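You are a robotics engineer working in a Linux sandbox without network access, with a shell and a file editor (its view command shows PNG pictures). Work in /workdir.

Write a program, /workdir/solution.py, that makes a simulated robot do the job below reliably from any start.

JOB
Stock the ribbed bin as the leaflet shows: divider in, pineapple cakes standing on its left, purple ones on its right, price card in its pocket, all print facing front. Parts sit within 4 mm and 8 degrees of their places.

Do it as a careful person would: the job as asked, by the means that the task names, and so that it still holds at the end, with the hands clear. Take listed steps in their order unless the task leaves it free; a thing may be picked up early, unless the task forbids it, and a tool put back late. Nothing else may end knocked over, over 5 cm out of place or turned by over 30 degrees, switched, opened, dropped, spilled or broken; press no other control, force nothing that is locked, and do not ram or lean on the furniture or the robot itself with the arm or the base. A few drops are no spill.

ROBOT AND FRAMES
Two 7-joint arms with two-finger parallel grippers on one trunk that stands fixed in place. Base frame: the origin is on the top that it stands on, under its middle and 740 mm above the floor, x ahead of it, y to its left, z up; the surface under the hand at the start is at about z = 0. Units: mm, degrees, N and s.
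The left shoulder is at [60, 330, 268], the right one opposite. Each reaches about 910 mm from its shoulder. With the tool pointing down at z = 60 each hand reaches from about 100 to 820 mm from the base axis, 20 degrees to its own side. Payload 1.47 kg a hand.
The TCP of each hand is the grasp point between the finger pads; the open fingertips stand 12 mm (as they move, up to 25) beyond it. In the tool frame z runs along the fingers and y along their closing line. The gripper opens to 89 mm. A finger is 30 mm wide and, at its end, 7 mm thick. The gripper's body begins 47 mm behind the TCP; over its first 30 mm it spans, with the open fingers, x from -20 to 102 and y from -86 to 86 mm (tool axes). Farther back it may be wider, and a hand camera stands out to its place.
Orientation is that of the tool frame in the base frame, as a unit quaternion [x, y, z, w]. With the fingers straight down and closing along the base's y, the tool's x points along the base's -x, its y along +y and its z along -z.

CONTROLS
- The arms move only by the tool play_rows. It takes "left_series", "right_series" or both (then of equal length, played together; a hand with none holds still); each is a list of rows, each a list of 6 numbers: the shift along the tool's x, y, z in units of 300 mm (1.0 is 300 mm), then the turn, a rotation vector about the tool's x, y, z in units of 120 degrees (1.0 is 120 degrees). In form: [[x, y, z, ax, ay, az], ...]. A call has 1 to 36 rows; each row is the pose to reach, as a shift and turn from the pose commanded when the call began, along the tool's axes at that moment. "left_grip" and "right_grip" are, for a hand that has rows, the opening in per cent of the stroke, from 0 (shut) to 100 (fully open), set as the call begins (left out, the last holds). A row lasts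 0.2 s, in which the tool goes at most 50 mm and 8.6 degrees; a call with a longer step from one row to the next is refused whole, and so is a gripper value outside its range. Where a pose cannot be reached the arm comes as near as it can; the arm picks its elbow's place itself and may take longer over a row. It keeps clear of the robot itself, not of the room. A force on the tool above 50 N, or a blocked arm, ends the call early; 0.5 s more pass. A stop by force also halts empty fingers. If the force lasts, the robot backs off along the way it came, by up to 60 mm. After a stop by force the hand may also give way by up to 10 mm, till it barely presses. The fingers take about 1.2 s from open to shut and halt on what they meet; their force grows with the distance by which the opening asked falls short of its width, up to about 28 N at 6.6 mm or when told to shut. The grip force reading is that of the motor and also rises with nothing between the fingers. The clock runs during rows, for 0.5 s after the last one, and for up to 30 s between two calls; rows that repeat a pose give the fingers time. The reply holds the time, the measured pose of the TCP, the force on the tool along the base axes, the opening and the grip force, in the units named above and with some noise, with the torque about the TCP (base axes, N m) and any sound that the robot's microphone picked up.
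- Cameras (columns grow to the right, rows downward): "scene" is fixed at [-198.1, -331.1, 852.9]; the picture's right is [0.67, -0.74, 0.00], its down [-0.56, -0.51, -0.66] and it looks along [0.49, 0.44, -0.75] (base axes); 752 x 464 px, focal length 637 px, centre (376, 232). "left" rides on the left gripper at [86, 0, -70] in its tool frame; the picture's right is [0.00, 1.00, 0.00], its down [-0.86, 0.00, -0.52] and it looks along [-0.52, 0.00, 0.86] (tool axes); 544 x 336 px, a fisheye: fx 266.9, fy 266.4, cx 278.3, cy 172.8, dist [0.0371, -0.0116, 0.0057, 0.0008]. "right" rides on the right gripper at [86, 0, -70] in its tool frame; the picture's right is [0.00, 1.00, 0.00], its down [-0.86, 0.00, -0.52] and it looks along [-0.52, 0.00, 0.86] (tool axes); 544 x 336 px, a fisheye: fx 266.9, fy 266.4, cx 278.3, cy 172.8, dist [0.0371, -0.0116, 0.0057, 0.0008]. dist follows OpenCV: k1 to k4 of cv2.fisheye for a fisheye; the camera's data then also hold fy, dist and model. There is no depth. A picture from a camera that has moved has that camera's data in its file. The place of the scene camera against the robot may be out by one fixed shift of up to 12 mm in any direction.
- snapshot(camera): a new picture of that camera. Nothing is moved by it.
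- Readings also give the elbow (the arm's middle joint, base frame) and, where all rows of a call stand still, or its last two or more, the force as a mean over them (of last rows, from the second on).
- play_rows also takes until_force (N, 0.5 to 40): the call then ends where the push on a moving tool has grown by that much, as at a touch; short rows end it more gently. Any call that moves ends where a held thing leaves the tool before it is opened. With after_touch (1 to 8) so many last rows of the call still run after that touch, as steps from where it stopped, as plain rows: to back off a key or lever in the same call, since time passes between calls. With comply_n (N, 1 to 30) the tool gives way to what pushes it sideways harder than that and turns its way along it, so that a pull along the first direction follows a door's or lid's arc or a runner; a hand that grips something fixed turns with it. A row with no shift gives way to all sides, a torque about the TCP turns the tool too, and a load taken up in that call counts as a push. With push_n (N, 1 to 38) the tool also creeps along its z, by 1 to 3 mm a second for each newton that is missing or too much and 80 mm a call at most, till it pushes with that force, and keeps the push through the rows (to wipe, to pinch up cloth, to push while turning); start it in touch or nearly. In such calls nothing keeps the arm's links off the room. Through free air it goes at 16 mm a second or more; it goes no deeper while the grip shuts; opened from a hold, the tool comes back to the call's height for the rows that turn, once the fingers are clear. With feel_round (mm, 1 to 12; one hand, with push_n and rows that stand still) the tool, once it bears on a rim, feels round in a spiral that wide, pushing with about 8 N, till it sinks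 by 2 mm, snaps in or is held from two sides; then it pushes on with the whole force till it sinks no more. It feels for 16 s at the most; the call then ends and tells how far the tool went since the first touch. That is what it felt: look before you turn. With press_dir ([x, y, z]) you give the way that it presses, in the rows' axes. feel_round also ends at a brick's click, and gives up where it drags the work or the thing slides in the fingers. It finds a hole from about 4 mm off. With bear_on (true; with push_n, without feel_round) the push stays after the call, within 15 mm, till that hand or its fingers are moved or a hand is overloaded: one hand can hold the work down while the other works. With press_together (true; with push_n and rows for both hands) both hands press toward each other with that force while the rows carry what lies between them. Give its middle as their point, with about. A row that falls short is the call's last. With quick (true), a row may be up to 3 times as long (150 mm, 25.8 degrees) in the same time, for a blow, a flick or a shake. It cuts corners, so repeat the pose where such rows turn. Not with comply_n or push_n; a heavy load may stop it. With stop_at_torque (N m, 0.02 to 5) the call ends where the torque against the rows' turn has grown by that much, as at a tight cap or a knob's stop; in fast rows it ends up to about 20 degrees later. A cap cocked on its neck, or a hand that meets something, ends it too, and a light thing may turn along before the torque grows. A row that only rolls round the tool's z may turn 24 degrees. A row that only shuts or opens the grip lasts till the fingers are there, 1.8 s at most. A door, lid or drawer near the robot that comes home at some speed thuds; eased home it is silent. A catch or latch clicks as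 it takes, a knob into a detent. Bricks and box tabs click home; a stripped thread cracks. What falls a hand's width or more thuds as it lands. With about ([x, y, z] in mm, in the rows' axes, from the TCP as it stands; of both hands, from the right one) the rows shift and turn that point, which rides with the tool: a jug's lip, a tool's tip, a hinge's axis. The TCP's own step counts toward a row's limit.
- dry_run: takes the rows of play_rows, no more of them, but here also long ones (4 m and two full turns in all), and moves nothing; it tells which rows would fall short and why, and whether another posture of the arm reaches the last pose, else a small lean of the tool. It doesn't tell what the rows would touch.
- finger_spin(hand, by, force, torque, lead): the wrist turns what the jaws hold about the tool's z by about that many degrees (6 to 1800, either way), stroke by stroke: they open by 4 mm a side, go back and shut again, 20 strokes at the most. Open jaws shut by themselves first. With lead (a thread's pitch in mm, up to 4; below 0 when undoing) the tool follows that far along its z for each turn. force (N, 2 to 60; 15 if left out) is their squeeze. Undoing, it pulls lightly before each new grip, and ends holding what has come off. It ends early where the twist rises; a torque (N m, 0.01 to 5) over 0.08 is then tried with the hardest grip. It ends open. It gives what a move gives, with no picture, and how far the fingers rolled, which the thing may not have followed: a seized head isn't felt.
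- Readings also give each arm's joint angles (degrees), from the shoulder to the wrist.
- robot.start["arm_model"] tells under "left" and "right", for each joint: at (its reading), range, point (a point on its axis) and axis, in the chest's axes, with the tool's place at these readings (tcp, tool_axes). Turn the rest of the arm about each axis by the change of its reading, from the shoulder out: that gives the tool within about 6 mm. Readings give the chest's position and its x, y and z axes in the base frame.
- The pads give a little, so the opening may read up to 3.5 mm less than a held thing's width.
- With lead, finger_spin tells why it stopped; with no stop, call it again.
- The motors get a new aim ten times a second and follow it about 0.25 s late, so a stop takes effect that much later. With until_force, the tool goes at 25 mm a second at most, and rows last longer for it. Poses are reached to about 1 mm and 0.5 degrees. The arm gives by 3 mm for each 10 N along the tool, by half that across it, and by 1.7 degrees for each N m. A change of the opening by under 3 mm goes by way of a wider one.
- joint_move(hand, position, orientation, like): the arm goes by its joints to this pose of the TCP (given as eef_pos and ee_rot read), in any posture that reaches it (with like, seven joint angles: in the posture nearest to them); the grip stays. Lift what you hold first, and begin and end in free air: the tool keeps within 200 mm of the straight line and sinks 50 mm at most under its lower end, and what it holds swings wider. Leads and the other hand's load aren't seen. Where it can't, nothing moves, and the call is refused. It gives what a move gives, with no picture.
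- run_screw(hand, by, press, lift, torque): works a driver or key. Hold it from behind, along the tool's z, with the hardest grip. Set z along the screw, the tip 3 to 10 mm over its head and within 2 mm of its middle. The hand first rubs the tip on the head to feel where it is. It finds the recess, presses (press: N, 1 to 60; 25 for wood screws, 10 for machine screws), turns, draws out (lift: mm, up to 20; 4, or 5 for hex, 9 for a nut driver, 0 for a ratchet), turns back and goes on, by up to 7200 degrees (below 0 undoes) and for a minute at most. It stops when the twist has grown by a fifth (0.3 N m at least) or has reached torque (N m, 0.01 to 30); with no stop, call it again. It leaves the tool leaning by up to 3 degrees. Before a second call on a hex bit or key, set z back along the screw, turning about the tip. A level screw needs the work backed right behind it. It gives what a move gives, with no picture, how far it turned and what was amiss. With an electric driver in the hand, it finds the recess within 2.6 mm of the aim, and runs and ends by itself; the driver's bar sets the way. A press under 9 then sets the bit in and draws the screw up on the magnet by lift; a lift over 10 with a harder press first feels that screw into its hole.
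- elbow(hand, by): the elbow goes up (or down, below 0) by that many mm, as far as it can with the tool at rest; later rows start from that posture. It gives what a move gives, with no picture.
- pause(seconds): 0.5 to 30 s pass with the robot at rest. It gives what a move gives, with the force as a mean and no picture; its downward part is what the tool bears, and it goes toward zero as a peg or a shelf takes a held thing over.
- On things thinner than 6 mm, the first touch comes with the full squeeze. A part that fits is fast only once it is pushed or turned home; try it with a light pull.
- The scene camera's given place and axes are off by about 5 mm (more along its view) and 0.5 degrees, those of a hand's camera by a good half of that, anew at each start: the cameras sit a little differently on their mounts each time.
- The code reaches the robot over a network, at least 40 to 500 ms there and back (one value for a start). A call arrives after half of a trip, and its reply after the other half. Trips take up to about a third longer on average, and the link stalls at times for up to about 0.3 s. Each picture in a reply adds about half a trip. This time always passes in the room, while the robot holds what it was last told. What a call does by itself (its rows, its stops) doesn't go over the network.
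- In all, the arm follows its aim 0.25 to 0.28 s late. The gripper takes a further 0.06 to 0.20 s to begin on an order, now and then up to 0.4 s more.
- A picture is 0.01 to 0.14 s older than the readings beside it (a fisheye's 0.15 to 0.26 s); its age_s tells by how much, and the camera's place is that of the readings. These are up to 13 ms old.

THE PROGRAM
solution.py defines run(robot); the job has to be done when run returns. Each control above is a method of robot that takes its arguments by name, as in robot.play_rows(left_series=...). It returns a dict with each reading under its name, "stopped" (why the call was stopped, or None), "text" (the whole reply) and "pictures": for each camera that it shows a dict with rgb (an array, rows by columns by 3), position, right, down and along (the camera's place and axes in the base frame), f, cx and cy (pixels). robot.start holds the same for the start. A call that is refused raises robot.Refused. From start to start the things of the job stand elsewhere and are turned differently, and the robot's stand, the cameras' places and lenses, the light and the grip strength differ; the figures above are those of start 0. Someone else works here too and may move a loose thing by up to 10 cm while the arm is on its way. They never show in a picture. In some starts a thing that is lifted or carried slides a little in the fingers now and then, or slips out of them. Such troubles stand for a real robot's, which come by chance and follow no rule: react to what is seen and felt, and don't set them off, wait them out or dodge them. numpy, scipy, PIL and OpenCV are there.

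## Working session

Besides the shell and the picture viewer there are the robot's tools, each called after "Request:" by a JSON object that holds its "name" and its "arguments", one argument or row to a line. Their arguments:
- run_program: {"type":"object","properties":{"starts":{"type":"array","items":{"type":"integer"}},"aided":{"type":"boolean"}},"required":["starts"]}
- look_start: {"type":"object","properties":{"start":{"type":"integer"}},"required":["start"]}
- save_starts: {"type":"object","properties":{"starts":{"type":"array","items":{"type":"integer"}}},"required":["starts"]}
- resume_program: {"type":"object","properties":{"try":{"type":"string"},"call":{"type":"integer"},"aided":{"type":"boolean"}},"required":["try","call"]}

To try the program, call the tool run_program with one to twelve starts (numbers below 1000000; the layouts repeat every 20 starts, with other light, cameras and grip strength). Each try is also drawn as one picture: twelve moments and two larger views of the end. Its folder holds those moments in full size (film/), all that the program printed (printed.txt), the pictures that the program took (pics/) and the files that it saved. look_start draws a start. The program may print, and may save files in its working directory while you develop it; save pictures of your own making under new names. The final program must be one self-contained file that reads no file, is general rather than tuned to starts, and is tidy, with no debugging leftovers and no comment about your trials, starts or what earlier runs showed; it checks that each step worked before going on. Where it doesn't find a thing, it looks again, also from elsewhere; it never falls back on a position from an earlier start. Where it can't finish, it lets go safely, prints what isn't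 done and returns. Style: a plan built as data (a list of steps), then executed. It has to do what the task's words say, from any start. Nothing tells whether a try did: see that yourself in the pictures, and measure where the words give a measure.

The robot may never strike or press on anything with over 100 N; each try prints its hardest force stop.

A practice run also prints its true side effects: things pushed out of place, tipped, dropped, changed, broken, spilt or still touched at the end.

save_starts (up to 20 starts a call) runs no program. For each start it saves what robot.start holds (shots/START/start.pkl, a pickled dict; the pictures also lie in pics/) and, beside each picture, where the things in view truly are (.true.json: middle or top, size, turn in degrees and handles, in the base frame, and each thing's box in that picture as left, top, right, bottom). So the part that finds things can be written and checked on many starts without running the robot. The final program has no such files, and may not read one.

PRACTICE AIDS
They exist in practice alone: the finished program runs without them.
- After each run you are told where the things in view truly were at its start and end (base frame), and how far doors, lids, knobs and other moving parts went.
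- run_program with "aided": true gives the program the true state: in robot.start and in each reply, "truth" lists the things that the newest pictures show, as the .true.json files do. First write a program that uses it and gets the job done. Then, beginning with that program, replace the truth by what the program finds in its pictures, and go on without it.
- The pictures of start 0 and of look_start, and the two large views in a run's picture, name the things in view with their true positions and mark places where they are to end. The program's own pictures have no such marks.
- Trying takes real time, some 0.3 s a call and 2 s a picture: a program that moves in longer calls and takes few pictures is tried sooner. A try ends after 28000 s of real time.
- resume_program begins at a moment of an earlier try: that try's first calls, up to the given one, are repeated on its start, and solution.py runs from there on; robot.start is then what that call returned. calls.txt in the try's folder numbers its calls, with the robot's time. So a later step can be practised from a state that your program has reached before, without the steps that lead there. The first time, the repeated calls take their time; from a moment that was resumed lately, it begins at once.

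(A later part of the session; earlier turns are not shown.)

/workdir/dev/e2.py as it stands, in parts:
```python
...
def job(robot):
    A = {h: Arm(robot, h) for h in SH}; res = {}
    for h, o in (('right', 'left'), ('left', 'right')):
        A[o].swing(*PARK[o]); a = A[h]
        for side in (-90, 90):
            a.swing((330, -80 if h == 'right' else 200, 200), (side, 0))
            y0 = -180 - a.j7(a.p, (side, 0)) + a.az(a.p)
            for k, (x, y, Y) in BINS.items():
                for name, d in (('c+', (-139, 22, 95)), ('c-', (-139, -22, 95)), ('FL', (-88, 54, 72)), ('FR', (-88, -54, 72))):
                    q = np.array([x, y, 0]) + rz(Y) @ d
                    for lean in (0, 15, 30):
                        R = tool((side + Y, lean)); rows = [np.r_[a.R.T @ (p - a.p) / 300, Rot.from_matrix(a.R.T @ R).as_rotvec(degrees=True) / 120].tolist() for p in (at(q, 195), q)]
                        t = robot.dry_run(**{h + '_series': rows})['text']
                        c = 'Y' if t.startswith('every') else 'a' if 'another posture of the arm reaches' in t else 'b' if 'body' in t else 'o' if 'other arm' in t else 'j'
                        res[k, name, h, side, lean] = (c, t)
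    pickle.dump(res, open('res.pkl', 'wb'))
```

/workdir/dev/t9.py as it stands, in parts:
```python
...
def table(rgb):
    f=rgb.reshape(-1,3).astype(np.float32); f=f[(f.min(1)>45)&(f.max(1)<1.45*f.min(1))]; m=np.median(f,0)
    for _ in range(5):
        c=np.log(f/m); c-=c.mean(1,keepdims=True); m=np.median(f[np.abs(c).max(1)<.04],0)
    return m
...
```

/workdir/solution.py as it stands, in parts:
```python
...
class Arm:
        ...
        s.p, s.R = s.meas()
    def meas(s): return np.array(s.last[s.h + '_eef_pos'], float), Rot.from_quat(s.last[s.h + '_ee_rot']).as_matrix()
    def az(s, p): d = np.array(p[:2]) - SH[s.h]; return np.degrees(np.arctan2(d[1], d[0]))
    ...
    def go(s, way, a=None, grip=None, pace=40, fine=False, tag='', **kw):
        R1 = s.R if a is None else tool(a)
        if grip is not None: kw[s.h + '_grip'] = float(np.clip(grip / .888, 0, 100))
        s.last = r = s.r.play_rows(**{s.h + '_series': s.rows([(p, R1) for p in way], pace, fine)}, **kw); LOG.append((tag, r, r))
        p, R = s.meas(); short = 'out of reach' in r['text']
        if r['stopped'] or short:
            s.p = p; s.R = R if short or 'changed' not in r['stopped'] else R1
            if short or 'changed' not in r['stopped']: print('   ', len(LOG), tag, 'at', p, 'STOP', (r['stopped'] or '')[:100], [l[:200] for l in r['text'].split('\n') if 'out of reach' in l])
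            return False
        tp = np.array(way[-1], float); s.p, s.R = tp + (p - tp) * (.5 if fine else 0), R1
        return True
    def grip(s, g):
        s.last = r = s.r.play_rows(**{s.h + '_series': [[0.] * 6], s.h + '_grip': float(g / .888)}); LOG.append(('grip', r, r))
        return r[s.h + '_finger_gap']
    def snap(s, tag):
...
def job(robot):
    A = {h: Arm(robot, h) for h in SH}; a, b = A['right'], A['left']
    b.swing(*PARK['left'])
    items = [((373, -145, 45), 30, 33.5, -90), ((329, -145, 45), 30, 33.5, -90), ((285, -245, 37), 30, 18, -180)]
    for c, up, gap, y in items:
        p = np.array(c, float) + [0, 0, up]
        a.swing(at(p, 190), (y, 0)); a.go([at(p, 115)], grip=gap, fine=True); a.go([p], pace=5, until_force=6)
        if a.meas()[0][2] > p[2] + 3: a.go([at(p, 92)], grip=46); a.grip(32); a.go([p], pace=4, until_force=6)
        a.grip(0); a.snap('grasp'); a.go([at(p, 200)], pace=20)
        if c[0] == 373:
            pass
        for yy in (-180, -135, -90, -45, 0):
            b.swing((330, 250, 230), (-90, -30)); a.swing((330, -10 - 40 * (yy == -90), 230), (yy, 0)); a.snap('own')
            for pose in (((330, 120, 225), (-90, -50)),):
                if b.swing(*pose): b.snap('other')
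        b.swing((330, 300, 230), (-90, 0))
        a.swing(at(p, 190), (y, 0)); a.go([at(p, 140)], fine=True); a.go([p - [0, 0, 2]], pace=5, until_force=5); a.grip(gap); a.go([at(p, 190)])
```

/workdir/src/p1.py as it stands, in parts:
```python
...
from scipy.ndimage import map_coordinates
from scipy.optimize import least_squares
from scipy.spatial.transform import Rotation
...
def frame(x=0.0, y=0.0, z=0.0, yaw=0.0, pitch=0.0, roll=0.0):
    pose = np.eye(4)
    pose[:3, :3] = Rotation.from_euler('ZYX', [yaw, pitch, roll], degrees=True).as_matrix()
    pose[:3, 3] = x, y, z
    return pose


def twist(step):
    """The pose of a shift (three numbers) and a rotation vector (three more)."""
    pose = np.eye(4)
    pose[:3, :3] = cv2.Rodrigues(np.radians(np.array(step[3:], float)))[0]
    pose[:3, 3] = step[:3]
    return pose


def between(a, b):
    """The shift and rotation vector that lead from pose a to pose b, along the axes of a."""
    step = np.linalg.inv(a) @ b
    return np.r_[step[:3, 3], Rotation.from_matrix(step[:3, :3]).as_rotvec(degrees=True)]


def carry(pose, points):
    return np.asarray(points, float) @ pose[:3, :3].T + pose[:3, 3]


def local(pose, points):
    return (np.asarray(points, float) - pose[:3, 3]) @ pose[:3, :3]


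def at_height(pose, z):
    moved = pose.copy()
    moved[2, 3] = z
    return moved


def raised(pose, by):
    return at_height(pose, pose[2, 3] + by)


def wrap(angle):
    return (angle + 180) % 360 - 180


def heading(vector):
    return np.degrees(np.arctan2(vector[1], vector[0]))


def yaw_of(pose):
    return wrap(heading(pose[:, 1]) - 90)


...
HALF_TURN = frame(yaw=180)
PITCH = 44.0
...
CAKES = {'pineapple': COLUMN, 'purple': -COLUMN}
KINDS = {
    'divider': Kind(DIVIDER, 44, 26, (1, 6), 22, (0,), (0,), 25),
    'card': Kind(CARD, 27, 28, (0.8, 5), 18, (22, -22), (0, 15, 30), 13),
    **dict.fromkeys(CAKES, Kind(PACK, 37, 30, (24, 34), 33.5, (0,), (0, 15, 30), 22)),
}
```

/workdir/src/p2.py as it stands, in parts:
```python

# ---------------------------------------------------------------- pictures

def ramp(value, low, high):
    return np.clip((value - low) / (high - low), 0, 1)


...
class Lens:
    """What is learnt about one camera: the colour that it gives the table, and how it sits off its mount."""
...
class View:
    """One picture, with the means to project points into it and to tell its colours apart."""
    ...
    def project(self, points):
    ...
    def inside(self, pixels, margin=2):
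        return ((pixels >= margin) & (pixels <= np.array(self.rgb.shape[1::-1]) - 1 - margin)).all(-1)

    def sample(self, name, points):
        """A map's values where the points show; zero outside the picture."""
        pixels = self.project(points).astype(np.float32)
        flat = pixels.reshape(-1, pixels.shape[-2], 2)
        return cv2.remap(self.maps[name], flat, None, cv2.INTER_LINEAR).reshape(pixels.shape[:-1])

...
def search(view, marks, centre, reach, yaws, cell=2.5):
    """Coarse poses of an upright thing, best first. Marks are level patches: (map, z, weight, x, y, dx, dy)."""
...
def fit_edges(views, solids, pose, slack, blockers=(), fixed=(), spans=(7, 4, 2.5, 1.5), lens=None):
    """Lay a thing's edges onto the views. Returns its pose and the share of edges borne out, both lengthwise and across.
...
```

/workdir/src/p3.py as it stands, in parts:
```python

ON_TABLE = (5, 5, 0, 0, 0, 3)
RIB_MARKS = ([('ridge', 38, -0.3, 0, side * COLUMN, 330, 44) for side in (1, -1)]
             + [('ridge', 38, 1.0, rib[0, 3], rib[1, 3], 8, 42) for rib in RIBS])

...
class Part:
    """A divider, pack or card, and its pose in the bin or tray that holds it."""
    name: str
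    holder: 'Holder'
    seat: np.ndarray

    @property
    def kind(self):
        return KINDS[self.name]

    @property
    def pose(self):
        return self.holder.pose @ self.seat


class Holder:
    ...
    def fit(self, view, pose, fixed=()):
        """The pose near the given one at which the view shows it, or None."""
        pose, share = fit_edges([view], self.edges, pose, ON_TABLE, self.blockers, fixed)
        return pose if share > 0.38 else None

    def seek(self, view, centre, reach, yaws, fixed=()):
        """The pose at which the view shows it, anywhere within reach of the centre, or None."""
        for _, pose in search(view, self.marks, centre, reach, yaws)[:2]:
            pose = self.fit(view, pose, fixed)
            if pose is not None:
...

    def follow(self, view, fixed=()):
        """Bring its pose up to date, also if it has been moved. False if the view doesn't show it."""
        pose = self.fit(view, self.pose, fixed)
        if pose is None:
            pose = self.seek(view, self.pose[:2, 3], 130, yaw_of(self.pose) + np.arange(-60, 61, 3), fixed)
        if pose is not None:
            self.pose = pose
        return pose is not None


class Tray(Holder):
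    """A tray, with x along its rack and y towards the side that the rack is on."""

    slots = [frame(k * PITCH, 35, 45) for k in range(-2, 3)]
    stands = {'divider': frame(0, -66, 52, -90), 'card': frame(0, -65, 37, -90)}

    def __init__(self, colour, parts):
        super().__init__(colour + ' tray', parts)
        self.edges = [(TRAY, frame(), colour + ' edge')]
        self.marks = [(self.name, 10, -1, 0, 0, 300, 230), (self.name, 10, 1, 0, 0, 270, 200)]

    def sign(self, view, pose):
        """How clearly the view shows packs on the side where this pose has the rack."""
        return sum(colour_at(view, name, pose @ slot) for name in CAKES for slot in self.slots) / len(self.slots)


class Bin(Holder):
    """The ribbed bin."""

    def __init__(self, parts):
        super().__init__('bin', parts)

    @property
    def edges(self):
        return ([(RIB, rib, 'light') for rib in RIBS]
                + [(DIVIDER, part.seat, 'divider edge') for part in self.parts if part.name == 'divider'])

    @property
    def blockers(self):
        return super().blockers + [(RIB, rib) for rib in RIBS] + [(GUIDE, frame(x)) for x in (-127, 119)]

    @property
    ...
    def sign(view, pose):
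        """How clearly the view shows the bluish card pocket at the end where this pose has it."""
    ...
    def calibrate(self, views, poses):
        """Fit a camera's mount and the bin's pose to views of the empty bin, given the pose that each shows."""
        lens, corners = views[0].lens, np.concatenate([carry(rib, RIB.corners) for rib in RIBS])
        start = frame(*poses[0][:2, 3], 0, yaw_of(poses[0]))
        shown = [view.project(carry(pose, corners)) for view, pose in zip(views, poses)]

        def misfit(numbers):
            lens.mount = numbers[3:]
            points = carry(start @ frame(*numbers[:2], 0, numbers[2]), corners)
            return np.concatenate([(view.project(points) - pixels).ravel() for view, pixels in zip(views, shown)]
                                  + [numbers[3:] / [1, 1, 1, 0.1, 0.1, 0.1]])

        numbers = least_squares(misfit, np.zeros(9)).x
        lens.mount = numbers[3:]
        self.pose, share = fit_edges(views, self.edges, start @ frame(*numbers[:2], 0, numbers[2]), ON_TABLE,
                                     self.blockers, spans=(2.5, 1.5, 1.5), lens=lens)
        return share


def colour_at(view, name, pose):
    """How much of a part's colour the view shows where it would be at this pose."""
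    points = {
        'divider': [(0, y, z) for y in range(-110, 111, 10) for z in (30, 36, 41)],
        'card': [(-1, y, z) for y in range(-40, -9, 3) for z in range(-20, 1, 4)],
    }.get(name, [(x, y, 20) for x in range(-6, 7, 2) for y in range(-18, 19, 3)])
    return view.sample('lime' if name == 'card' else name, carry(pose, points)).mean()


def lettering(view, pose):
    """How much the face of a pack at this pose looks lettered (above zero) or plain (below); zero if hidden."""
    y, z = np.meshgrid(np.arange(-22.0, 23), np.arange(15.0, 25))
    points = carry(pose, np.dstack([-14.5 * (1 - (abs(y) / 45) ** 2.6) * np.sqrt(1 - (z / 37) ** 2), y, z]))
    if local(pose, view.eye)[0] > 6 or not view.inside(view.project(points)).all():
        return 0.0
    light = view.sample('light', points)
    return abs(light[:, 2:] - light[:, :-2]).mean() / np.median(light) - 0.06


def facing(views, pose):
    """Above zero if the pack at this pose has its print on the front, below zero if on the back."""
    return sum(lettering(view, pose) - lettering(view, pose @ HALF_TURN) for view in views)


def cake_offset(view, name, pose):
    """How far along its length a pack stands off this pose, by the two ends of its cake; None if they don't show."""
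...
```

```bash
cd /workdir/src; python - <<'E'
s=open('p3.py').read()
s=s.replace('''ON_TABLE = (5, 5, 0, 0, 0, 3)
''','''ON_TABLE = (5, 5, 0, 0, 0, 3)
LOOSELY_ON_TABLE = (5, 5, 5, 0.3, 0.3, 3)
''')
s=s.replace('''        pose, share = fit_edges([view], self.edges, pose, ON_TABLE, self.blockers, fixed)
        return pose if share > 0.38 else None

    def seek(self, view, centre, reach, yaws, fixed=()):
        """The pose at which the view shows it, anywhere within reach of the centre, or None."""
        for _, pose in search(view, self.marks, centre, reach, yaws)[:2]:
''','''        slack = ON_TABLE if view.lens.known else LOOSELY_ON_TABLE
        pose, share = fit_edges([view], self.edges, pose, slack, self.blockers, fixed, spans=(6, 4, 3, 2, 1.5))
        return pose if share > 0.4 else None

    def seek(self, view, centre, reach, fixed=()):
        """The pose at which the view shows it, anywhere within reach of the centre, or None."""
        yaws = np.arange(-90, 90, 3) + (0 if self.pose is None else yaw_of(self.pose))
        for _, pose in search(view, self.marks, centre, reach, yaws)[:3]:
''')
a=s.index('    def follow(self'); b=s.index('class Tray')
s=s[:a]+'''    def follow(self, view, fixed=()):
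        """Bring its pose up to date. False if the view doesn't show it near where it was."""
        pose = self.fit(view, self.pose, fixed)
        if pose is not None:
            self.pose = pose
        return pose is not None

    def orient(self, views):
        """Tell its two ends apart. False if the views leave that open."""
        turned = self.pose @ HALF_TURN
        lead = sum(self.sign(view, self.pose) - self.sign(view, turned) for view in views)
        if lead < -0.5:
            self.pose = turned
        return abs(lead) > 0.5

    def part_at(self, seat):
        return next((part for part in self.parts if distance(part.seat, seat) < 20), None)

    def take_stock(self, views):
        """Make the list of its parts agree with the views."""
        for slot in self.slots:
            part = self.part_at(slot)
            share, name = max((np.mean([colour_at(view, name, self.pose @ slot) for view in views]), name)
                              for name in CAKES)
            if part and (share < 0.5 or part.name != name):
                part.holder = part = None
            if share >= 0.5:
                part = part or self.add(name, slot)
                part.certainty += facing(views, part.pose)
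                if part.certainty < 0:
                    part.seat, part.certainty = part.seat @ HALF_TURN, -part.certainty
        for name, stand in self.stands.items():
            part = self.part_at(stand)
            if part is None or part.name == name:
                self.measure_plate(views, name, stand, part)

    def measure_plate(self, views, name, stand, part):
        """Look for the divider or the card in its stand."""
        seat = part.seat if part else stand
        if not part:
            share, turn = max((max(colour_at(view, name, self.pose @ seat @ frame(yaw=turn)) for view in views), -turn)
                              for turn in (0, 180))
            if share < 0.5:
                return
            seat = seat @ frame(yaw=turn * (name == 'card'))
        hiding = [(solid, self.pose @ where) for solid, where in self.blockers if not part or where is not part.seat]
        edges = [(KINDS[name].solid, frame(), 'light' if name == 'card' else 'divider edge')]
        pose, share = fit_edges(views, edges, self.pose @ seat, (0.5, 5, 1, 0.3, 2, 0.3), fixed=hiding)
        if share > 0.25:
            (part or self.add(name, seat)).seat = seat @ frame(y=local(self.pose @ seat, pose[:3, 3])[1])
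        elif part:
            part.holder = None

    def add(self, name, seat):
        self.all_parts.append(Part(name, self, seat))
        return self.all_parts[-1]


'''+s[b:]
s=s.replace('''    seat: np.ndarray

''','''    seat: np.ndarray
    certainty: float = 0.0      # how clearly the print has been seen on the side where the seat has it
    done: bool = False

''')
s=s.replace('''    slots = [frame(k * PITCH, 35, 45) for k in range(-2, 3)]
''','''    middle = 35
    slots = [frame(k * PITCH, 35, 45) for k in range(-2, 3)]
''')
s=s.replace('''    """The ribbed bin."""

''','''    """The ribbed bin."""

    middle = 0
    slots = [frame(k * PITCH, y, 41) for y in CAKES.values() for k in range(2, -3, -1)]
    stands = {'divider': frame(-4, 0, 48, 90), 'card': frame(-139.3, 0, 65)}

''')
s=s.replace('''        lens.mount = numbers[3:]
        self.pose, share''','''        lens.mount, lens.known = numbers[3:], True
        self.pose, share''')
s=s.replace("start = frame(*poses[0][:2, 3], 0, yaw_of(poses[0]))","start = levelled(poses[0])")
s=s.replace('''    points = {
        'divider': [(0, y, z) for y in range(-110, 111, 10) for z in (30, 36, 41)],
        'card': [(-1, y, z) for y in range(-40, -9, 3) for z in range(-20, 1, 4)],''','''    if name == 'card' and local(pose, view.eye)[0] > 0:
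        return 0.0
    points = {
        'divider': [(0, y, z) for y in range(-110, 111, 10) for z in (30, 36, 41)],
        'card': [(-1, y, z) for y in range(-38, -9, 3) for z in range(-10, 1, 2)],''')
s=s.replace('''    if local(pose, view.eye)[0] > 6 or not view.inside(view.project(points)).all():
        return 0.0
    light = view.sample('light', points)
    return abs(light[:, 2:] - light[:, :-2]).mean() / np.median(light) - 0.06
''','''    light = view.sample('light', points)
    if light.min() == 0 or view.sample('dark', points).mean() > 0.3:
        return 0.0
    texture = abs(light[:, 2:] - light[:, :-2]).mean() / np.median(light)
    return np.log(texture / 0.06) * ramp(-local(pose, view.eye)[0], 10, 60)
''')
open('p3.py','w').write(s)
s=open('p1.py').read()
s=s.replace('''def wrap(angle)''','''def levelled(pose):
    return frame(*pose[:2, 3], 0, yaw_of(pose))


def distance(a, b):
    return np.linalg.norm(a[:3, 3] - b[:3, 3])


def tool(x, y, z, yaw, lean=0.0):
    """A tool pointing down. At yaw 0 its camera is towards -x; the lean tips its wrist away from the camera."""
    return frame(x, y, z, yaw, 180 + lean)


def wrap(angle)''')
s=s.replace("from scipy.optimize import least_squares","from scipy.optimize import least_squares, linear_sum_assignment")
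open('p1.py','w').write(s)
E
cat > p4.py <<'E'


# ---------------------------------------------------------------- the arms

HOVER = 185.0       # height of the TCP at which an empty hand travels and looks
CLEAR = 130.0       # height at which the lower edge of a part is carried


class Arm:
    """One arm with its gripper and camera."""

    def __init__(self, robot, hand):
        self.robot, self.hand, self.reply = robot, hand, robot.start
        self.side = 1 if hand == 'left' else -1
        self.shoulder = np.array([60.0, 330.0 * self.side])
        self.rest = tool(310, 560, 270, -140) if hand == 'left' else tool(370, -450, 270, 160)
        self.aim, self.lens, self.opening = self.pose, Lens(), self.gap

    @property
    def pose(self):
        pose = frame(*self.reply[self.hand + '_eef_pos'])
        pose[:3, :3] = Rotation.from_quat(self.reply[self.hand + '_ee_rot']).as_matrix()
        return pose

    @property
    def gap(self):
        return self.reply[self.hand + '_finger_gap']

    def bearing(self, pose):
        """The direction of the wrist from the shoulder."""
        return heading(carry(pose, [0, 0, -250])[:2] - self.shoulder)

    def roll(self, pose):
        """How far the last joint has to be turned from its middle."""
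        return wrap(self.bearing(pose) - yaw_of(pose) - 180)

    def crowding(self, pose):
        """By how much a pose brings the hand too near a pillar of the robot, or too far from its shoulder."""
        tcp, wrist, camera = carry(pose, [(0, 0, 0), (0, 0, -250), (100, 0, -60)])[:, :2]
        own, other, span = self.shoulder, self.shoulder * [1, -1], np.linalg.norm
        return sum(max(0, lack) for lack in (
            188 - span(wrist - own), 100 - span(camera - own), 228 - span(wrist - other), 135 - span(camera - other),
            span(tcp - own) - 740))

    def rows(self, poses):
        return [(between(self.aim, pose) / [300, 300, 300, 120, 120, 120]).tolist() for pose in poses]

    def can_reach(self, poses, any_posture=False):
        text = self.robot.dry_run(**{self.hand + '_series': self.rows(poses)})['text']
        return 'fall short' not in text or (any_posture and 'another posture' in text)

    def move(self, way, pace=40, gap=None, touch=None, ease=False):
        """Go through the poses in straight lines, no further than to a touch if one is given. True on arrival."""
        poses, start = [], self.aim
        for pose in way:
            step = between(start, pose)
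            count = int(np.ceil(max(np.linalg.norm(step[:3]) / pace, np.linalg.norm(step[3:]) / 6, 1)))
            poses += [start @ twist(step * k / count) for k in range(1, count + 1)]
            start = pose
        if ease:
            poses[-1:] = [start @ twist(-step / count * left) for left in (0.35, 0.12, 0.03, 0)]
        options = {'until_force': touch} if touch else {}
        if gap is not None:
            self.opening = gap
            options[self.hand + '_grip'] = float(min(gap / 0.888, 100))
        for first in range(0, len(poses), 36):
            batch = poses[first:first + 36]
            self.reply = self.robot.play_rows(**{self.hand + '_series': self.rows(batch)}, **options)
            if self.reply['stopped'] or 'out of reach' in self.reply['text']:
                self.aim = self.pose
                if 'changed' in (self.reply['stopped'] or ''):
                    self.aim[:3, :3] = batch[-1][:3, :3]
                return False
            self.aim = batch[-1].copy()
        if ease:
            self.aim[:3, 3] = (self.aim[:3, 3] + self.pose[:3, 3]) / 2
        return True

    def grip(self, gap):
        self.move([self.aim], gap=gap)

    def rise(self, height, pace=20):
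        return self.move([at_height(self.aim, max(height, self.aim[2, 3]))], pace, ease=True)

    def travel(self, pose):
        """Go to a pose in free air, elbow up. True on arrival."""
        like = [-self.side * self.bearing(pose), -25, 0, 140, 0, 65, -self.side * self.roll(pose)]
        try:
            self.reply = self.robot.joint_move(hand=self.hand, position=pose[:3, 3].tolist(), like=list(map(float, like)),
                                               orientation=Rotation.from_matrix(pose[:3, :3]).as_quat().tolist())
        except self.robot.Refused:
            return self.move(self.arc(pose), ease=True)
        self.aim = self.pose if self.reply['stopped'] else pose.copy()
        return not self.reply['stopped']

    def arc(self, goal):
        """Poses on a way round the shoulder that doesn't wind up the last joint."""
        def polar(pose):
            out = pose[:2, 3] - self.shoulder
            return np.array([heading(out), np.linalg.norm(out), pose[2, 3],
                             self.bearing(pose) - self.roll(pose) - 180, np.degrees(np.arcsin(pose[2, 0]))])

        way = np.linspace(polar(self.aim), polar(goal), 7)[1:-1]
        return [tool(*self.shoulder + frame(yaw=angle)[:2, 0] * radius, *rest) for angle, radius, *rest in way] + [goal]

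    def look(self, gap=None):
        """A picture, taken once the arm and the fingers have come to rest."""
        self.move([self.aim] * 2, gap=gap)
        return View(self.robot.snapshot(camera=self.hand)['pictures'][self.hand], self.lens)

    def look_from(self, poses, gap=None):
        """A picture from the first of the poses that is roomy and can be reached, or None."""
        for pose in sorted(poses, key=self.crowding)[:3]:
            if self.travel(pose):
                return self.look(gap)
        return None

    def over(self, spot, height, turn, lean, aside=0.0):
        """The pose over a spot at which the camera is turned that far from pointing away from the shoulder."""
        return tool(*spot[:2], height, heading(spot[:2] - self.shoulder) + turn - 180, lean) @ frame(y=aside)
E
cat > p5.py <<'E'


# ---------------------------------------------------------------- the job

class Trouble(Exception):
    """The job cannot go on."""


@dataclass(frozen=True, eq=False)
class Step:
    """One part to be put in the bin."""
    text: str
    name: str
    seat: np.ndarray


PLAN = [
    Step('divider in its guides', 'divider', Bin.stands['divider']),
    *[Step(f'{name} cake in slot {round(slot[0, 3] / PITCH) + 3} from the front', name, slot)
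      for name, column in CAKES.items() for slot in Bin.slots if slot[1, 3] == column],
    Step('price card in its pocket', 'card', Bin.stands['card']),
]


@dataclass(frozen=True)
class Hold:
    """One way to take a part."""
    arm: Arm
    yaw: float
    lean: float
    offset: float

    def tool(self, part, pose):
        """The pose of the tool with the part at this pose."""
        return pose @ tool(0, self.offset, part.kind.grip + self.lean / 5, self.yaw, self.lean)

    def cost(self, part, goal):
        poses = [self.tool(part, part.pose), self.tool(part, goal)]
        return (5 * self.lean + max(abs(self.arm.roll(pose)) for pose in poses)
                + sum(20 * self.arm.crowding(pose) + weight * np.linalg.norm(pose[:2, 3] - self.arm.shoulder)
                      for pose, weight in zip(poses, (0.4, 0.1))))


class Job:
    """The arms, what is known of the things on the table, and the moves that put a part in its place."""

    def __init__(self, robot):
        self.arms = [Arm(robot, 'right'), Arm(robot, 'left')]
        self.arm = None
        self.parts = []
        self.bin = Bin(self.parts)
        self.trays = [Tray('blue', self.parts), Tray('brown', self.parts)]
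        self.left = list(PLAN)
        self.barred = set()

    def use(self, arm):
        """Work with this arm from now on, the other one standing aside."""
        for other in self.arms:
            if other is not arm and self.arm in (None, other):
                other.rise(HOVER)
                if not other.travel(other.rest):
                    raise Trouble(f'the {other.hand} arm cannot get out of the way')
        self.arm = arm

    def nearest_arm(self, spot):
        return min(self.arms, key=lambda arm: np.linalg.norm(spot[:2] - arm.shoulder))

    # ------------------------------------------------------------ looking

    def survey(self):
        """Find the bin, learn how the cameras sit, and find the trays and what is in them."""
        for arm in self.arms:
            self.use(arm)
            spot = np.array([330, 110 + 290 * arm.side])
            view = arm.look_from([tool(*spot, 290, 180, 25)], gap=88)
            if self.bin.pose is None:
                self.locate(self.bin)
            self.calibrate()
            for tray in self.trays:
                pose = tray.seek(view, spot, 150) if view and tray.pose is None else None
                if pose is not None:
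                    tray.pose = pose
                    tray.orient([view])
                    self.study(tray)
        for holder in self.trays * 2:
            if holder.pose is None or self.missing():
                self.study(holder, thorough=True)
        if self.missing():
            raise Trouble('not found: ' + ', '.join(self.missing()))

    def missing(self):
        """The names of the parts that are needed but not known to be anywhere."""
        names = [step.name for step in PLAN]
        return [name for name in KINDS for _ in range(names.count(name) - len(self.known(name)))]

    def known(self, name):
        return [part for part in self.parts if part.name == name and part.holder]

    def locate(self, holder, held=None):
        """Look for a bin or tray from high up: round its last place, then all over the table."""
        spots = [np.array([330, y]) for y in (80, -150, 300, -330, 480)]
        if holder.pose is not None:
            spots = [holder.pose[:2, 3] + shift for shift in ((0, 0), (60, 80), (60, -80))] + spots
        for spot in spots:
            if not held and self.arm.crowding(tool(*spot, 0, 180)) > 0:
                self.use(self.nearest_arm(spot))
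            poses = [self.arm.over(spot, 280, turn, 25) for turn in (0, 60, -60)]
            view = self.arm.look_from(poses, gap=None if held else 88)
            pose = view and holder.seek(view, spot, 170, self.in_hand(held))
            if pose is not None:
                holder.pose = levelled(pose)
                holder.orient([view])
                return
        raise Trouble(f'the {holder.name} is not to be seen')

    def calibrate(self):
        """Look at the empty bin from several sides to learn how this arm's camera sits, and where the pocket is."""
        arm, seen = self.arm, []
        for turn, lean, aside in 2 * [(0, 20, 0), (85, 10, 45), (-85, 5, -45), (40, 10, -45), (-40, 10, 45)]:
            spot = self.bin.pose[:3, 3]
            view = arm.look_from([arm.over(spot, 205, turn, lean, shift) for shift in (aside, 0, -aside)])
            pose = view and self.bin.seek(view, spot, 130)
            if pose is None:
                continue
            self.bin.pose = levelled(pose)
            seen = [entry for entry in seen if distance(entry[1], pose) < 15] + [(view, pose)]
            views, poses = zip(*seen)
            if len(seen) >= 3 and self.bin.calibrate(views, poses) > 0.55 and self.bin.orient(views):
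                return
        raise Trouble('the bin cannot be made out')

    def study(self, holder, thorough=False):
        """Look into a bin or tray from towards both its ends, and note what stands in it."""
        if holder.pose is None:
            self.locate(holder)
        self.use(self.arm if holder is self.bin else self.nearest_arm(holder.pose[:3, 3]))
        for _ in range(3):
            yaws = [-90, 90] if thorough else [-90]
            if holder is self.bin and not thorough:
                yaws = [min((-90, 90), key=lambda yaw: abs(self.arm.roll(holder.pose @ tool(0, 0, 200, yaw))))]
            views = []
            for yaw, end in itertools.product(yaws, (-1, 1)):
                poses = [holder.pose @ tool(end * x, holder.middle, 200, yaw) for x in (66, 44, 22, 0)]
                view = self.arm.look_from(poses, gap=88)
                views += [view] if view else []
            if views and all([holder.follow(view) for view in views]):
                holder.take_stock(views)
                return
            self.locate(holder)
        raise Trouble(f'the {holder.name} cannot be made out')

    def in_hand(self, held):
        """The solid that the hand carries, where it hangs."""
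        if not held:
            return []
        part, hold = held
        return [(part.kind.solid, self.arm.aim @ np.linalg.inv(hold.tool(part, frame())))]

    def measure(self, part, view):
        """Bring the pose of the part and its holder up to date. False if the view doesn't bear them out."""
        if not part.holder.follow(view):
            return False
        if part.name in CAKES:
            offset = cake_offset(view, part.name, part.pose)
            if offset is None or colour_at(view, part.name, part.pose) < 0.6:
                return False
            if abs(offset) > 1.3:
                part.seat = part.seat @ frame(y=offset)
        return True

    # ------------------------------------------------------------ choosing

    def goal(self, part, seat):
        """The seat, turned round for the divider if that saves turning it."""
        turn = wrap(yaw_of(self.bin.pose @ seat) - yaw_of(part.pose))
        return seat @ HALF_TURN if part.name == 'divider' and abs(turn) > 90 else seat

    def best_hold(self, part, goal):
        holds = itertools.starmap(Hold, itertools.product(self.arms, (90, -90), part.kind.leans, part.kind.offsets))
        return min(((hold.cost(part, goal) + 1e5 * ((part, hold) in self.barred), hold) for hold in holds),
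                   key=lambda entry: entry[0])

    def choose(self, step):
        """The part for this step, such that the parts that are left suit the places that are left."""
        there = self.bin.part_at(step.seat)
        if there and there.name == step.name:
            return there
        parts = [part for part in self.known(step.name) if not part.done]
        if not parts:
            raise Trouble(f'no {step.name} is to be found')
        steps = [other for other in self.left if other.name == step.name][:len(parts)]
        costs = [[self.best_hold(part, self.bin.pose @ self.goal(part, other.seat))[0] for part in parts]
                 for other in steps]
        return parts[linear_sum_assignment(costs)[1][0]]

    # ------------------------------------------------------------ handling

    def carry_out(self, step):
        for _ in range(8):
            part = self.choose(step)
            seat = self.goal(part, step.seat)
            off = between(seat, part.seat)
            if part.holder is self.bin and np.linalg.norm(off[:3]) < 2.8 and np.linalg.norm(off[3:]) < 6:
                part.done = True
                return
            self.transfer(part, self.best_hold(part, self.bin.pose @ seat)[1], self.bin, seat)
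        raise Trouble(f'the {step.name} does not go in')

    def transfer(self, part, hold, holder, seat):
        """Take a part to a seat and look at the result. What is known afterwards tells how far that went."""
        self.use(hold.arm)
        source = part.holder, part.seat
        if not self.pick(part, hold, holder.pose @ seat):
            return
        part.holder = None
        placed = self.place(part, hold, holder, seat)
        if not placed and self.holding(part):
            self.barred.add((part, hold))
            placed = self.place(part, hold, *source)
            if not placed and self.holding(part):
                raise Trouble(f'the {part.name} can be neither placed nor put back')
        if not placed:
            print(f'The {part.name} slipped out of the fingers.')
            self.recount([source[0], holder])
        elif part.name not in CAKES or not self.measure(part, self.arm.look()):
            self.study(part.holder)

    def recount(self, holders):
        """Look for a part that has gone missing, first in the given holders."""
        self.arm.rise(HOVER)
        for holder in dict.fromkeys(holders + [self.bin] + self.trays):
            if self.missing():
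                self.study(holder)
        if self.missing():
            raise Trouble('lost: ' + ', '.join(self.missing()))

    def holding(self, part):
        return part.kind.widths[0] < self.arm.gap < part.kind.widths[1] and self.arm.opening == 0

    def pick(self, part, hold, goal):
        """Close the fingers on a part. False if that didn't work, with the hand free again."""
        arm, holder, kind = self.arm, part.holder, part.kind
        if not arm.travel(at_height(hold.tool(part, part.pose), HOVER)):
            self.barred.add((part, hold))
            return False
        if not self.measure(part, arm.look(gap=kind.opening)):
            self.study(holder)
            self.recount([])
            return False
        grasp = hold.tool(part, part.pose)
        if not (arm.can_reach([grasp]) and arm.can_reach([hold.tool(part, goal)], any_posture=True)):
            self.barred.add((part, hold))
            return False
        grasp = at_height(grasp, self.lowest(holder, part.seat, grasp[2, 3]))
        arm.move([at_height(grasp, arm.aim[2, 3] - 10), raised(grasp, 40)], pace=25, ease=True)
        arm.move([grasp], pace=5, touch=6)
        if part.name in CAKES and 3 < arm.pose[2, 3] - grasp[2, 3] < 20:
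            # The backs of the fingers have caught on the packs beside it: ease those apart.
            arm.move([at_height(grasp, arm.pose[2, 3] + 4)], gap=46)
            arm.grip(32)
            arm.move([grasp], pace=4, touch=6)
        if arm.pose[2, 3] - grasp[2, 3] < 10:
            arm.grip(0)
            if self.holding(part):
                return True
            arm.grip(kind.opening)
        arm.rise(HOVER)
        self.study(holder)
        return False

    def lowest(self, holder, seat, height):
        """The height down to which the TCP may go: next to the bin's back wall the fingers have little room."""
        return max(height, 86) if holder is self.bin and seat[0, 3] > 80 else height

    def place(self, part, hold, holder, seat):
        """Carry the held part to a seat, lower it in and let go. False if it was lost or doesn't go in."""
        arm, kind = self.arm, part.kind
        height = CLEAR + kind.middle + kind.grip + hold.lean / 5
        for _ in range(4):
            arm.rise(height)
            if not self.holding(part):
                return False
            if not arm.travel(at_height(hold.tool(part, holder.pose @ seat), height)):
                return False
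            view = arm.look()
            if not self.holding(part):
                return False
            if not holder.follow(view, self.in_hand((part, hold))):
                self.locate(holder, (part, hold))
                continue
            way = [hold.tool(part, holder.pose @ frame(x, 0, z) @ seat) for x, z in self.entry(part, holder)]
            home = hold.tool(part, holder.pose @ seat)
            way.append(at_height(way[-1], self.lowest(holder, seat, home[2, 3] - 3)))
            arm.move([at_height(way[0], height - 8)], pace=10, ease=True)
            arm.move([pose for pose in way if pose[2, 3] < height - 8], pace=5, touch=6)
            if self.holding(part) and arm.pose[2, 3] - home[2, 3] < kind.sag:
                arm.grip(kind.opening + 0.5 if part.name in CAKES else 12)
                part.holder, part.seat = holder, seat
                arm.rise(HOVER)
                return True
        arm.rise(height)
        return False

    def entry(self, part, holder):
        """The way in, as offsets along the holder and up. The divider is first brought against the back wall."""
        if part.name == 'divider' and holder is self.bin:
            return [(-4, 86), (2, 84), (0.8, 80)]
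        return [(0, 20)]

    def withdraw(self):
        """Let go, if need be after setting the load down gently, and take both hands out of the way."""
        arm = self.arm
        if arm and arm.opening == 0 and arm.gap > 0.8:
            arm.move([at_height(arm.aim, 40)], pace=5, touch=4)
            arm.grip(arm.gap + 8)
        for arm in self.arms:
            arm.rise(HOVER)
            if arm is self.arm:
                arm.travel(arm.rest)


def run(robot):
    job = Job(robot)
    try:
        job.survey()
        while job.left:
            job.carry_out(job.left[0])
            print('Done:', job.left.pop(0).text)
    except (Trouble, robot.Refused) as trouble:
        print(f'Stopped: {trouble}. Not done:', '; '.join(step.text for step in job.left))
    job.withdraw()
E
cat > spy.py <<'E'


# ================================================================ development only
import pickle as _pickle, sys as _sys, traceback as _tb, time as _time
_run = run
class _Spy:
    def __init__(s, robot): s._r, s.log, s.start, s.Refused = robot, [('start', '', {}, robot.start)], robot.start, robot.Refused
    def __getattr__(s, name):
        def call(**kw):
            f, tag = _sys._getframe(1), []
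            while f.f_code.co_name not in ('run', '<module>'): tag.insert(0, f.f_code.co_name); f = f.f_back
            tag = '.'.join(t for t in tag if t not in ('carry_out', 'transfer', '<listcomp>', 'survey'))
            try: r = getattr(s._r, name)(**kw)
            except s.Refused as e:
                s.log.append((name, tag, kw, {'refused': str(e)})); print('   #%d %s REFUSED %s' % (len(s.log) - 1, tag, str(e)[:90])); raise
            s.log.append((name, tag, kw, r)); n = len(s.log) - 1
            if name == 'dry_run':
                if 'fall short' in r['text']: print('   #%d %s %s' % (n, tag, r['text'][:190]))
            elif name != 'snapshot':
                h = kw.get('hand') or ('left' if 'left_series' in kw else 'right'); st = r['stopped'] or ''
                if st and 'changed' not in st or 'out of reach' in r['text']: print('   #%d %s t=%.0f at %s STOP %s %s' % (n, tag, r['time'], r[h + '_eef_pos'], st[:70], [l[:120] for l in r['text'].split('\n') if 'out of reach' in l]))
            return r
        return call
def _trace(cls, name, text):
    f = getattr(cls, name)
    def g(*a, **k):
        r = f(*a, **k); t = text(r, *a)
        if t: print('   ', t)
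        return r
    setattr(cls, name, g)
def _p(pose): return np.round([*pose[:3, 3], yaw_of(pose)], 1).tolist()
_trace(Holder, 'take_stock', lambda r, h, v: 'stock %s %s: ' % (h.name, _p(h.pose)) + ' '.join('%s%s(%.0f,%.1f|%.1f)' % (p.name[:2], "'" * int(abs(yaw_of(p.seat)) > 135), *p.seat[:2, 3], p.certainty) for p in h.parts))
_trace(Bin, 'calibrate', lambda r, h, v, p: 'cal %d %.2f %s %s' % (len(v), r, _p(h.pose), np.round(v[0].lens.mount, 1).tolist()))
_trace(Holder, 'follow', lambda r, h, *a: not r and 'LOST SIGHT of ' + h.name)
_trace(Job, 'pick', lambda r, j, p, h, g: 'pick %s %s %s %s %s -> %s gap %.1f t=%.0f' % (p.name, p.holder and _p(p.pose), h.arm.hand, h.yaw, h.lean, r, h.arm.gap, h.arm.reply['time']))
_trace(Job, 'measure', lambda r, j, p, v: (not r or abs(abs(p.seat[1, 3]) - (54 if p.holder is j.bin else 35)) > .1 and p.name in CAKES) and 'measure %s %s %s' % (p.name, r, _p(p.seat)))
def run(robot):
    spy = _Spy(robot)
    try: _run(spy)
    except Exception: _tb.print_exc(file=_sys.stdout)
    finally:
        _pickle.dump(spy.log, open('log.pkl', 'wb')); print('calls', len(spy.log)); print('=' * 2000)
E
cat > build.sh <<'E'
#!/bin/bash
# build.sh [extra dev files]: with no arguments the final program
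cd /workdir/src; cat p[1-9].py "$@" > /workdir/solution.py; python -m pyflakes /workdir/solution.py 2>/dev/null | head; python -c "import ast;ast.parse(open('/workdir/solution.py').read())"; wc -l /workdir/solution.py
E
cat > only_survey.py <<'E'
def run(robot):
    job = Job(robot)
    try: job.survey(); print('SURVEY OK')
    except Trouble as t: print('TROUBLE', t)
E
chmod +x build.sh; ./build.sh only_survey.py spy.py
```

```text
1089 /workdir/solution.py
```

Request:
{"name": "run_program", "arguments": {
  "starts": [301,302],
  "aided": true
}}

```text
start 301: the program ran to its end; ended at 62 s after 43 calls; force stops 0; side effects: none; picture: runs/016_start301/film.png
truly, at the start (base frame, mm): ribbed cake bin middle [356.0, 127.0, 53.0], turned -95.0 degrees; bin divider middle [382.0, 504.0, 52.0], turned -93.0 degrees; sleeved price card middle [385.0, -195.0, 37.0], turned -180.0 degrees; purple yam cake pack middle [289.0, 407.0, 45.0], turned -93.0 degrees; pineapple cake pack middle [333.0, 405.0, 45.0], turned -93.0 degrees; pineapple cake pack middle [377.0, 403.0, 45.0], turned 87.0 degrees; purple yam cake pack middle [421.0, 401.0, 45.0], turned -93.0 degrees; pineapple cake pack middle [465.0, 399.0, 45.0], turned -93.0 degrees; purple yam cake pack middle [297.0, -95.0, 45.0], turned 90.0 degrees; pineapple cake pack middle [341.0, -95.0, 45.0], turned -90.0 degrees; purple yam cake pack middle [385.0, -95.0, 45.0], turned -90.0 degrees; pineapple cake pack middle [429.0, -95.0, 45.0], turned -90.0 degrees; purple yam cake pack middle [473.0, -95.0, 45.0], turned -90.0 degrees; brown cake tray middle [379.0, 438.0, 23.0], turned -93.0 degrees; cake display leaflet middle [626.0, 140.0, 133.0], turned -90.0 degrees;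 blue cake tray middle [385.0, -130.0, 23.0], turned -90.0 degrees
truly, at the end (base frame, mm): ribbed cake bin middle [356.0, 127.0, 53.0], turned -95.0 degrees; bin divider middle [382.0, 504.0, 52.0], turned -93.0 degrees; sleeved price card middle [385.0, -195.0, 37.0], turned -180.0 degrees; purple yam cake pack middle [289.0, 407.0, 45.0], turned -93.0 degrees; pineapple cake pack middle [333.0, 405.0, 45.0], turned -93.0 degrees; pineapple cake pack middle [377.0, 403.0, 45.0], turned 87.0 degrees; purple yam cake pack middle [421.0, 401.0, 45.0], turned -93.0 degrees; pineapple cake pack middle [465.0, 399.0, 45.0], turned -93.0 degrees; purple yam cake pack middle [297.0, -95.0, 45.0], turned 90.0 degrees; pineapple cake pack middle [341.0, -95.0, 45.0], turned -90.0 degrees; purple yam cake pack middle [385.0, -95.0, 45.0], turned -90.0 degrees; pineapple cake pack middle [429.0, -95.0, 45.0], turned -90.0 degrees; purple yam cake pack middle [473.0, -95.0, 45.0], turned -90.0 degrees; brown cake tray middle [379.0, 438.0, 23.0], turned -93.0 degrees; blue cake tray middle [385.0, -130.0, 23.0], turned -90.0 degrees; cake display leaflet middle [626.0, 140.0, 133.0], turned -90.0 degrees
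    cal 3 0.80 [364.7, 126.5, 0.0, -4.9] [5.4, 0.0, 5.3, -0.0, 0.1, -0.1]
    stock blue tray [384.5, -130.9, 0.0, 0.1]: pu'(-88,35.0|1.1) pi(-44,35.0|0.6) pu(0,35.0|1.0) pi(44,35.0|1.2) pu(88,35.0|0.8) ca(0,-65.0|0.0)
    cal 3 0.77 [364.6, 126.5, 0.0, -4.6] [0.3, 0.3, 0.9, -0.1, 0.0, -0.8]
    stock brown tray [379.0, 438.7, 0.0, 177.7]: pi'(-88,35.0|1.0) pu'(-44,35.0|0.9) pi(0,35.0|1.8) pi'(44,35.0|0.8) pu'(88,35.0|0.9) di(-0,-66.0|0.0)
SURVEY OK
calls 44
=================================================================================================================================================================================================================================================================================================================================================================================================================================================================================================================================================================================================================================================================================================================================================================================================================================================================================================================================================================================================================================================================================================================================================================================================================================================================================================================================================================================================================================================================================================================================================================================================================================================================================================================================================================================================================================================================================================================================================================================================================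===============================================================

start 302: the program ran to its end; ended at 71 s after 46 calls; force stops 0; side effects: none; picture: runs/016_start302/film.png
truly, at the start (base frame, mm): ribbed cake bin middle [359.0, 5.0, 53.0], turned -84.0 degrees; bin divider middle [377.0, 317.0, 52.0], turned -90.0 degrees; sleeved price card middle [385.0, -345.0, 37.0], turned -180.0 degrees; purple yam cake pack middle [289.0, 216.0, 45.0], turned -90.0 degrees; pineapple cake pack middle [333.0, 216.0, 45.0], turned -90.0 degrees; pineapple cake pack middle [377.0, 216.0, 45.0], turned 90.0 degrees; purple yam cake pack middle [421.0, 216.0, 45.0], turned -90.0 degrees; pineapple cake pack middle [465.0, 215.0, 45.0], turned -90.0 degrees; purple yam cake pack middle [297.0, -245.0, 45.0], turned 90.0 degrees; pineapple cake pack middle [341.0, -245.0, 45.0], turned -90.0 degrees; purple yam cake pack middle [385.0, -245.0, 45.0], turned -90.0 degrees; pineapple cake pack middle [429.0, -245.0, 45.0], turned -90.0 degrees; purple yam cake pack middle [473.0, -245.0, 45.0], turned -90.0 degrees; blue cake tray middle [385.0, -280.0, 23.0], turned -90.0 degrees; cake display leaflet middle [626.0, -10.0, 133.0], turned -90.0 degrees; brown cake tray middle [377.0, 251.0, 23.0], turned -90.0 degrees
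truly, at the end (base frame, mm): ribbed cake bin middle [359.0, 5.0, 53.0], turned -84.0 degrees; bin divider middle [377.0, 317.0, 52.0], turned -90.0 degrees; sleeved price card middle [385.0, -345.0, 37.0], turned -180.0 degrees; purple yam cake pack middle [289.0, 216.0, 45.0], turned -90.0 degrees; pineapple cake pack middle [333.0, 216.0, 45.0], turned -90.0 degrees; pineapple cake pack middle [377.0, 216.0, 45.0], turned 90.0 degrees; purple yam cake pack middle [421.0, 216.0, 45.0], turned -90.0 degrees; pineapple cake pack middle [465.0, 215.0, 45.0], turned -90.0 degrees; purple yam cake pack middle [297.0, -245.0, 45.0], turned 90.0 degrees; pineapple cake pack middle [341.0, -245.0, 45.0], turned -90.0 degrees; purple yam cake pack middle [385.0, -245.0, 45.0], turned -90.0 degrees; pineapple cake pack middle [429.0, -245.0, 45.0], turned -90.0 degrees; purple yam cake pack middle [473.0, -245.0, 45.0], turned -90.0 degrees; brown cake tray middle [377.0, 251.0, 23.0], turned -90.0 degrees; blue cake tray middle [385.0, -280.0, 23.0], turned -90.0 degrees; cake display leaflet middle [626.0, -10.0, 133.0], turned -90.0 degrees
 6.4] [-3.6, -3.3, 1.4, -0.2, 0.2, -0.3]
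    stock blue tray [384.6, -281.1, 0.0, 0.4]: pu'(-88,35.0|0.7) pi(-44,35.0|0.9) pu(0,35.0|1.0) pi(44,35.0|0.8) pu(88,35.0|0.6) ca(1,-65.0|0.0)
    cal 3 0.86 [366.9, 6.2, 0.0, 5.7] [1.5, 0.9, 0.3, -0.1, -0.0, 0.3]
    cal 4 0.84 [366.6, 5.8, 0.0, 6.3] [0.8, 0.9, 0.2, -0.1, 0.2, -0.2]
    stock brown tray [376.1, 251.8, 0.0, -179.9]: pi'(-88,35.0|1.2) pu'(-44,35.0|1.0) pi(0,35.0|1.8) pi'(44,35.0|0.8) pu'(88,35.0|0.8) di(-0,-66.0|0.0)
SURVEY OK
calls 47
======================================================================================================================================================================================================================================================================================================================================================================================================================================================================================================================================================================================================================================================================================================================================================================================================================================================================================================================================================================================================================================================================================================================================================================================================================================================================================================================================================================================================================================================================================================================================================================================================================================================================================================================================================================================================================================================================================================================================================================================================================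==========================================================
```

```bash
cd /workdir/src; python - <<'E'
s=open('p5.py').read()
s=s.replace("""            if len(seen) >= 3 and self.bin.calibrate(views, poses) > 0.55 and self.bin.orient(views):
                return
""","""            if len(seen) >= 3 and self.bin.calibrate(views, poses) > 0.55:
                if self.bin.orient(views) or arm is not self.arms[0]:
                    return
""")
open('p5.py','w').write(s)
E
./build.sh spy.py; ls /workdir/runs/016_start301; head -c 600 /workdir/runs/016_start301/calls.txt
```

```text
1086 /workdir/solution.py
calls.txt
film
film.png
log.pkl
pics
printed.txt
solution.py
1 1.4 s play_rows
2 5.2 s joint_move
3 9.5 s joint_move
4 10.6 s play_rows
5 10.7 s snapshot
6 12.8 s joint_move
7 13.8 s play_rows
8 13.9 s snapshot
9 15.5 s joint_move
10 16.5 s play_rows
11 16.6 s snapshot
12 19.4 s joint_move
13 20.4 s play_rows
14 20.5 s snapshot
15 25.0 s joint_move
16 26.0 s play_rows
17 26.2 s snapshot
18 30.1 s joint_move
19 31.1 s play_rows
20 31.2 s snapshot
21 32.5 s joint_move
22 33.5 s play_rows
23 33.6 s snapshot
24 35.3 s play_rows
25 38.0 s joint_move
26 39.5 s joint_move
27 40.5 s play_rows
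28 40.6 s snapshot
29 42.9 s joint_move
30 44.7 s play_rows
31 44.8 s
```

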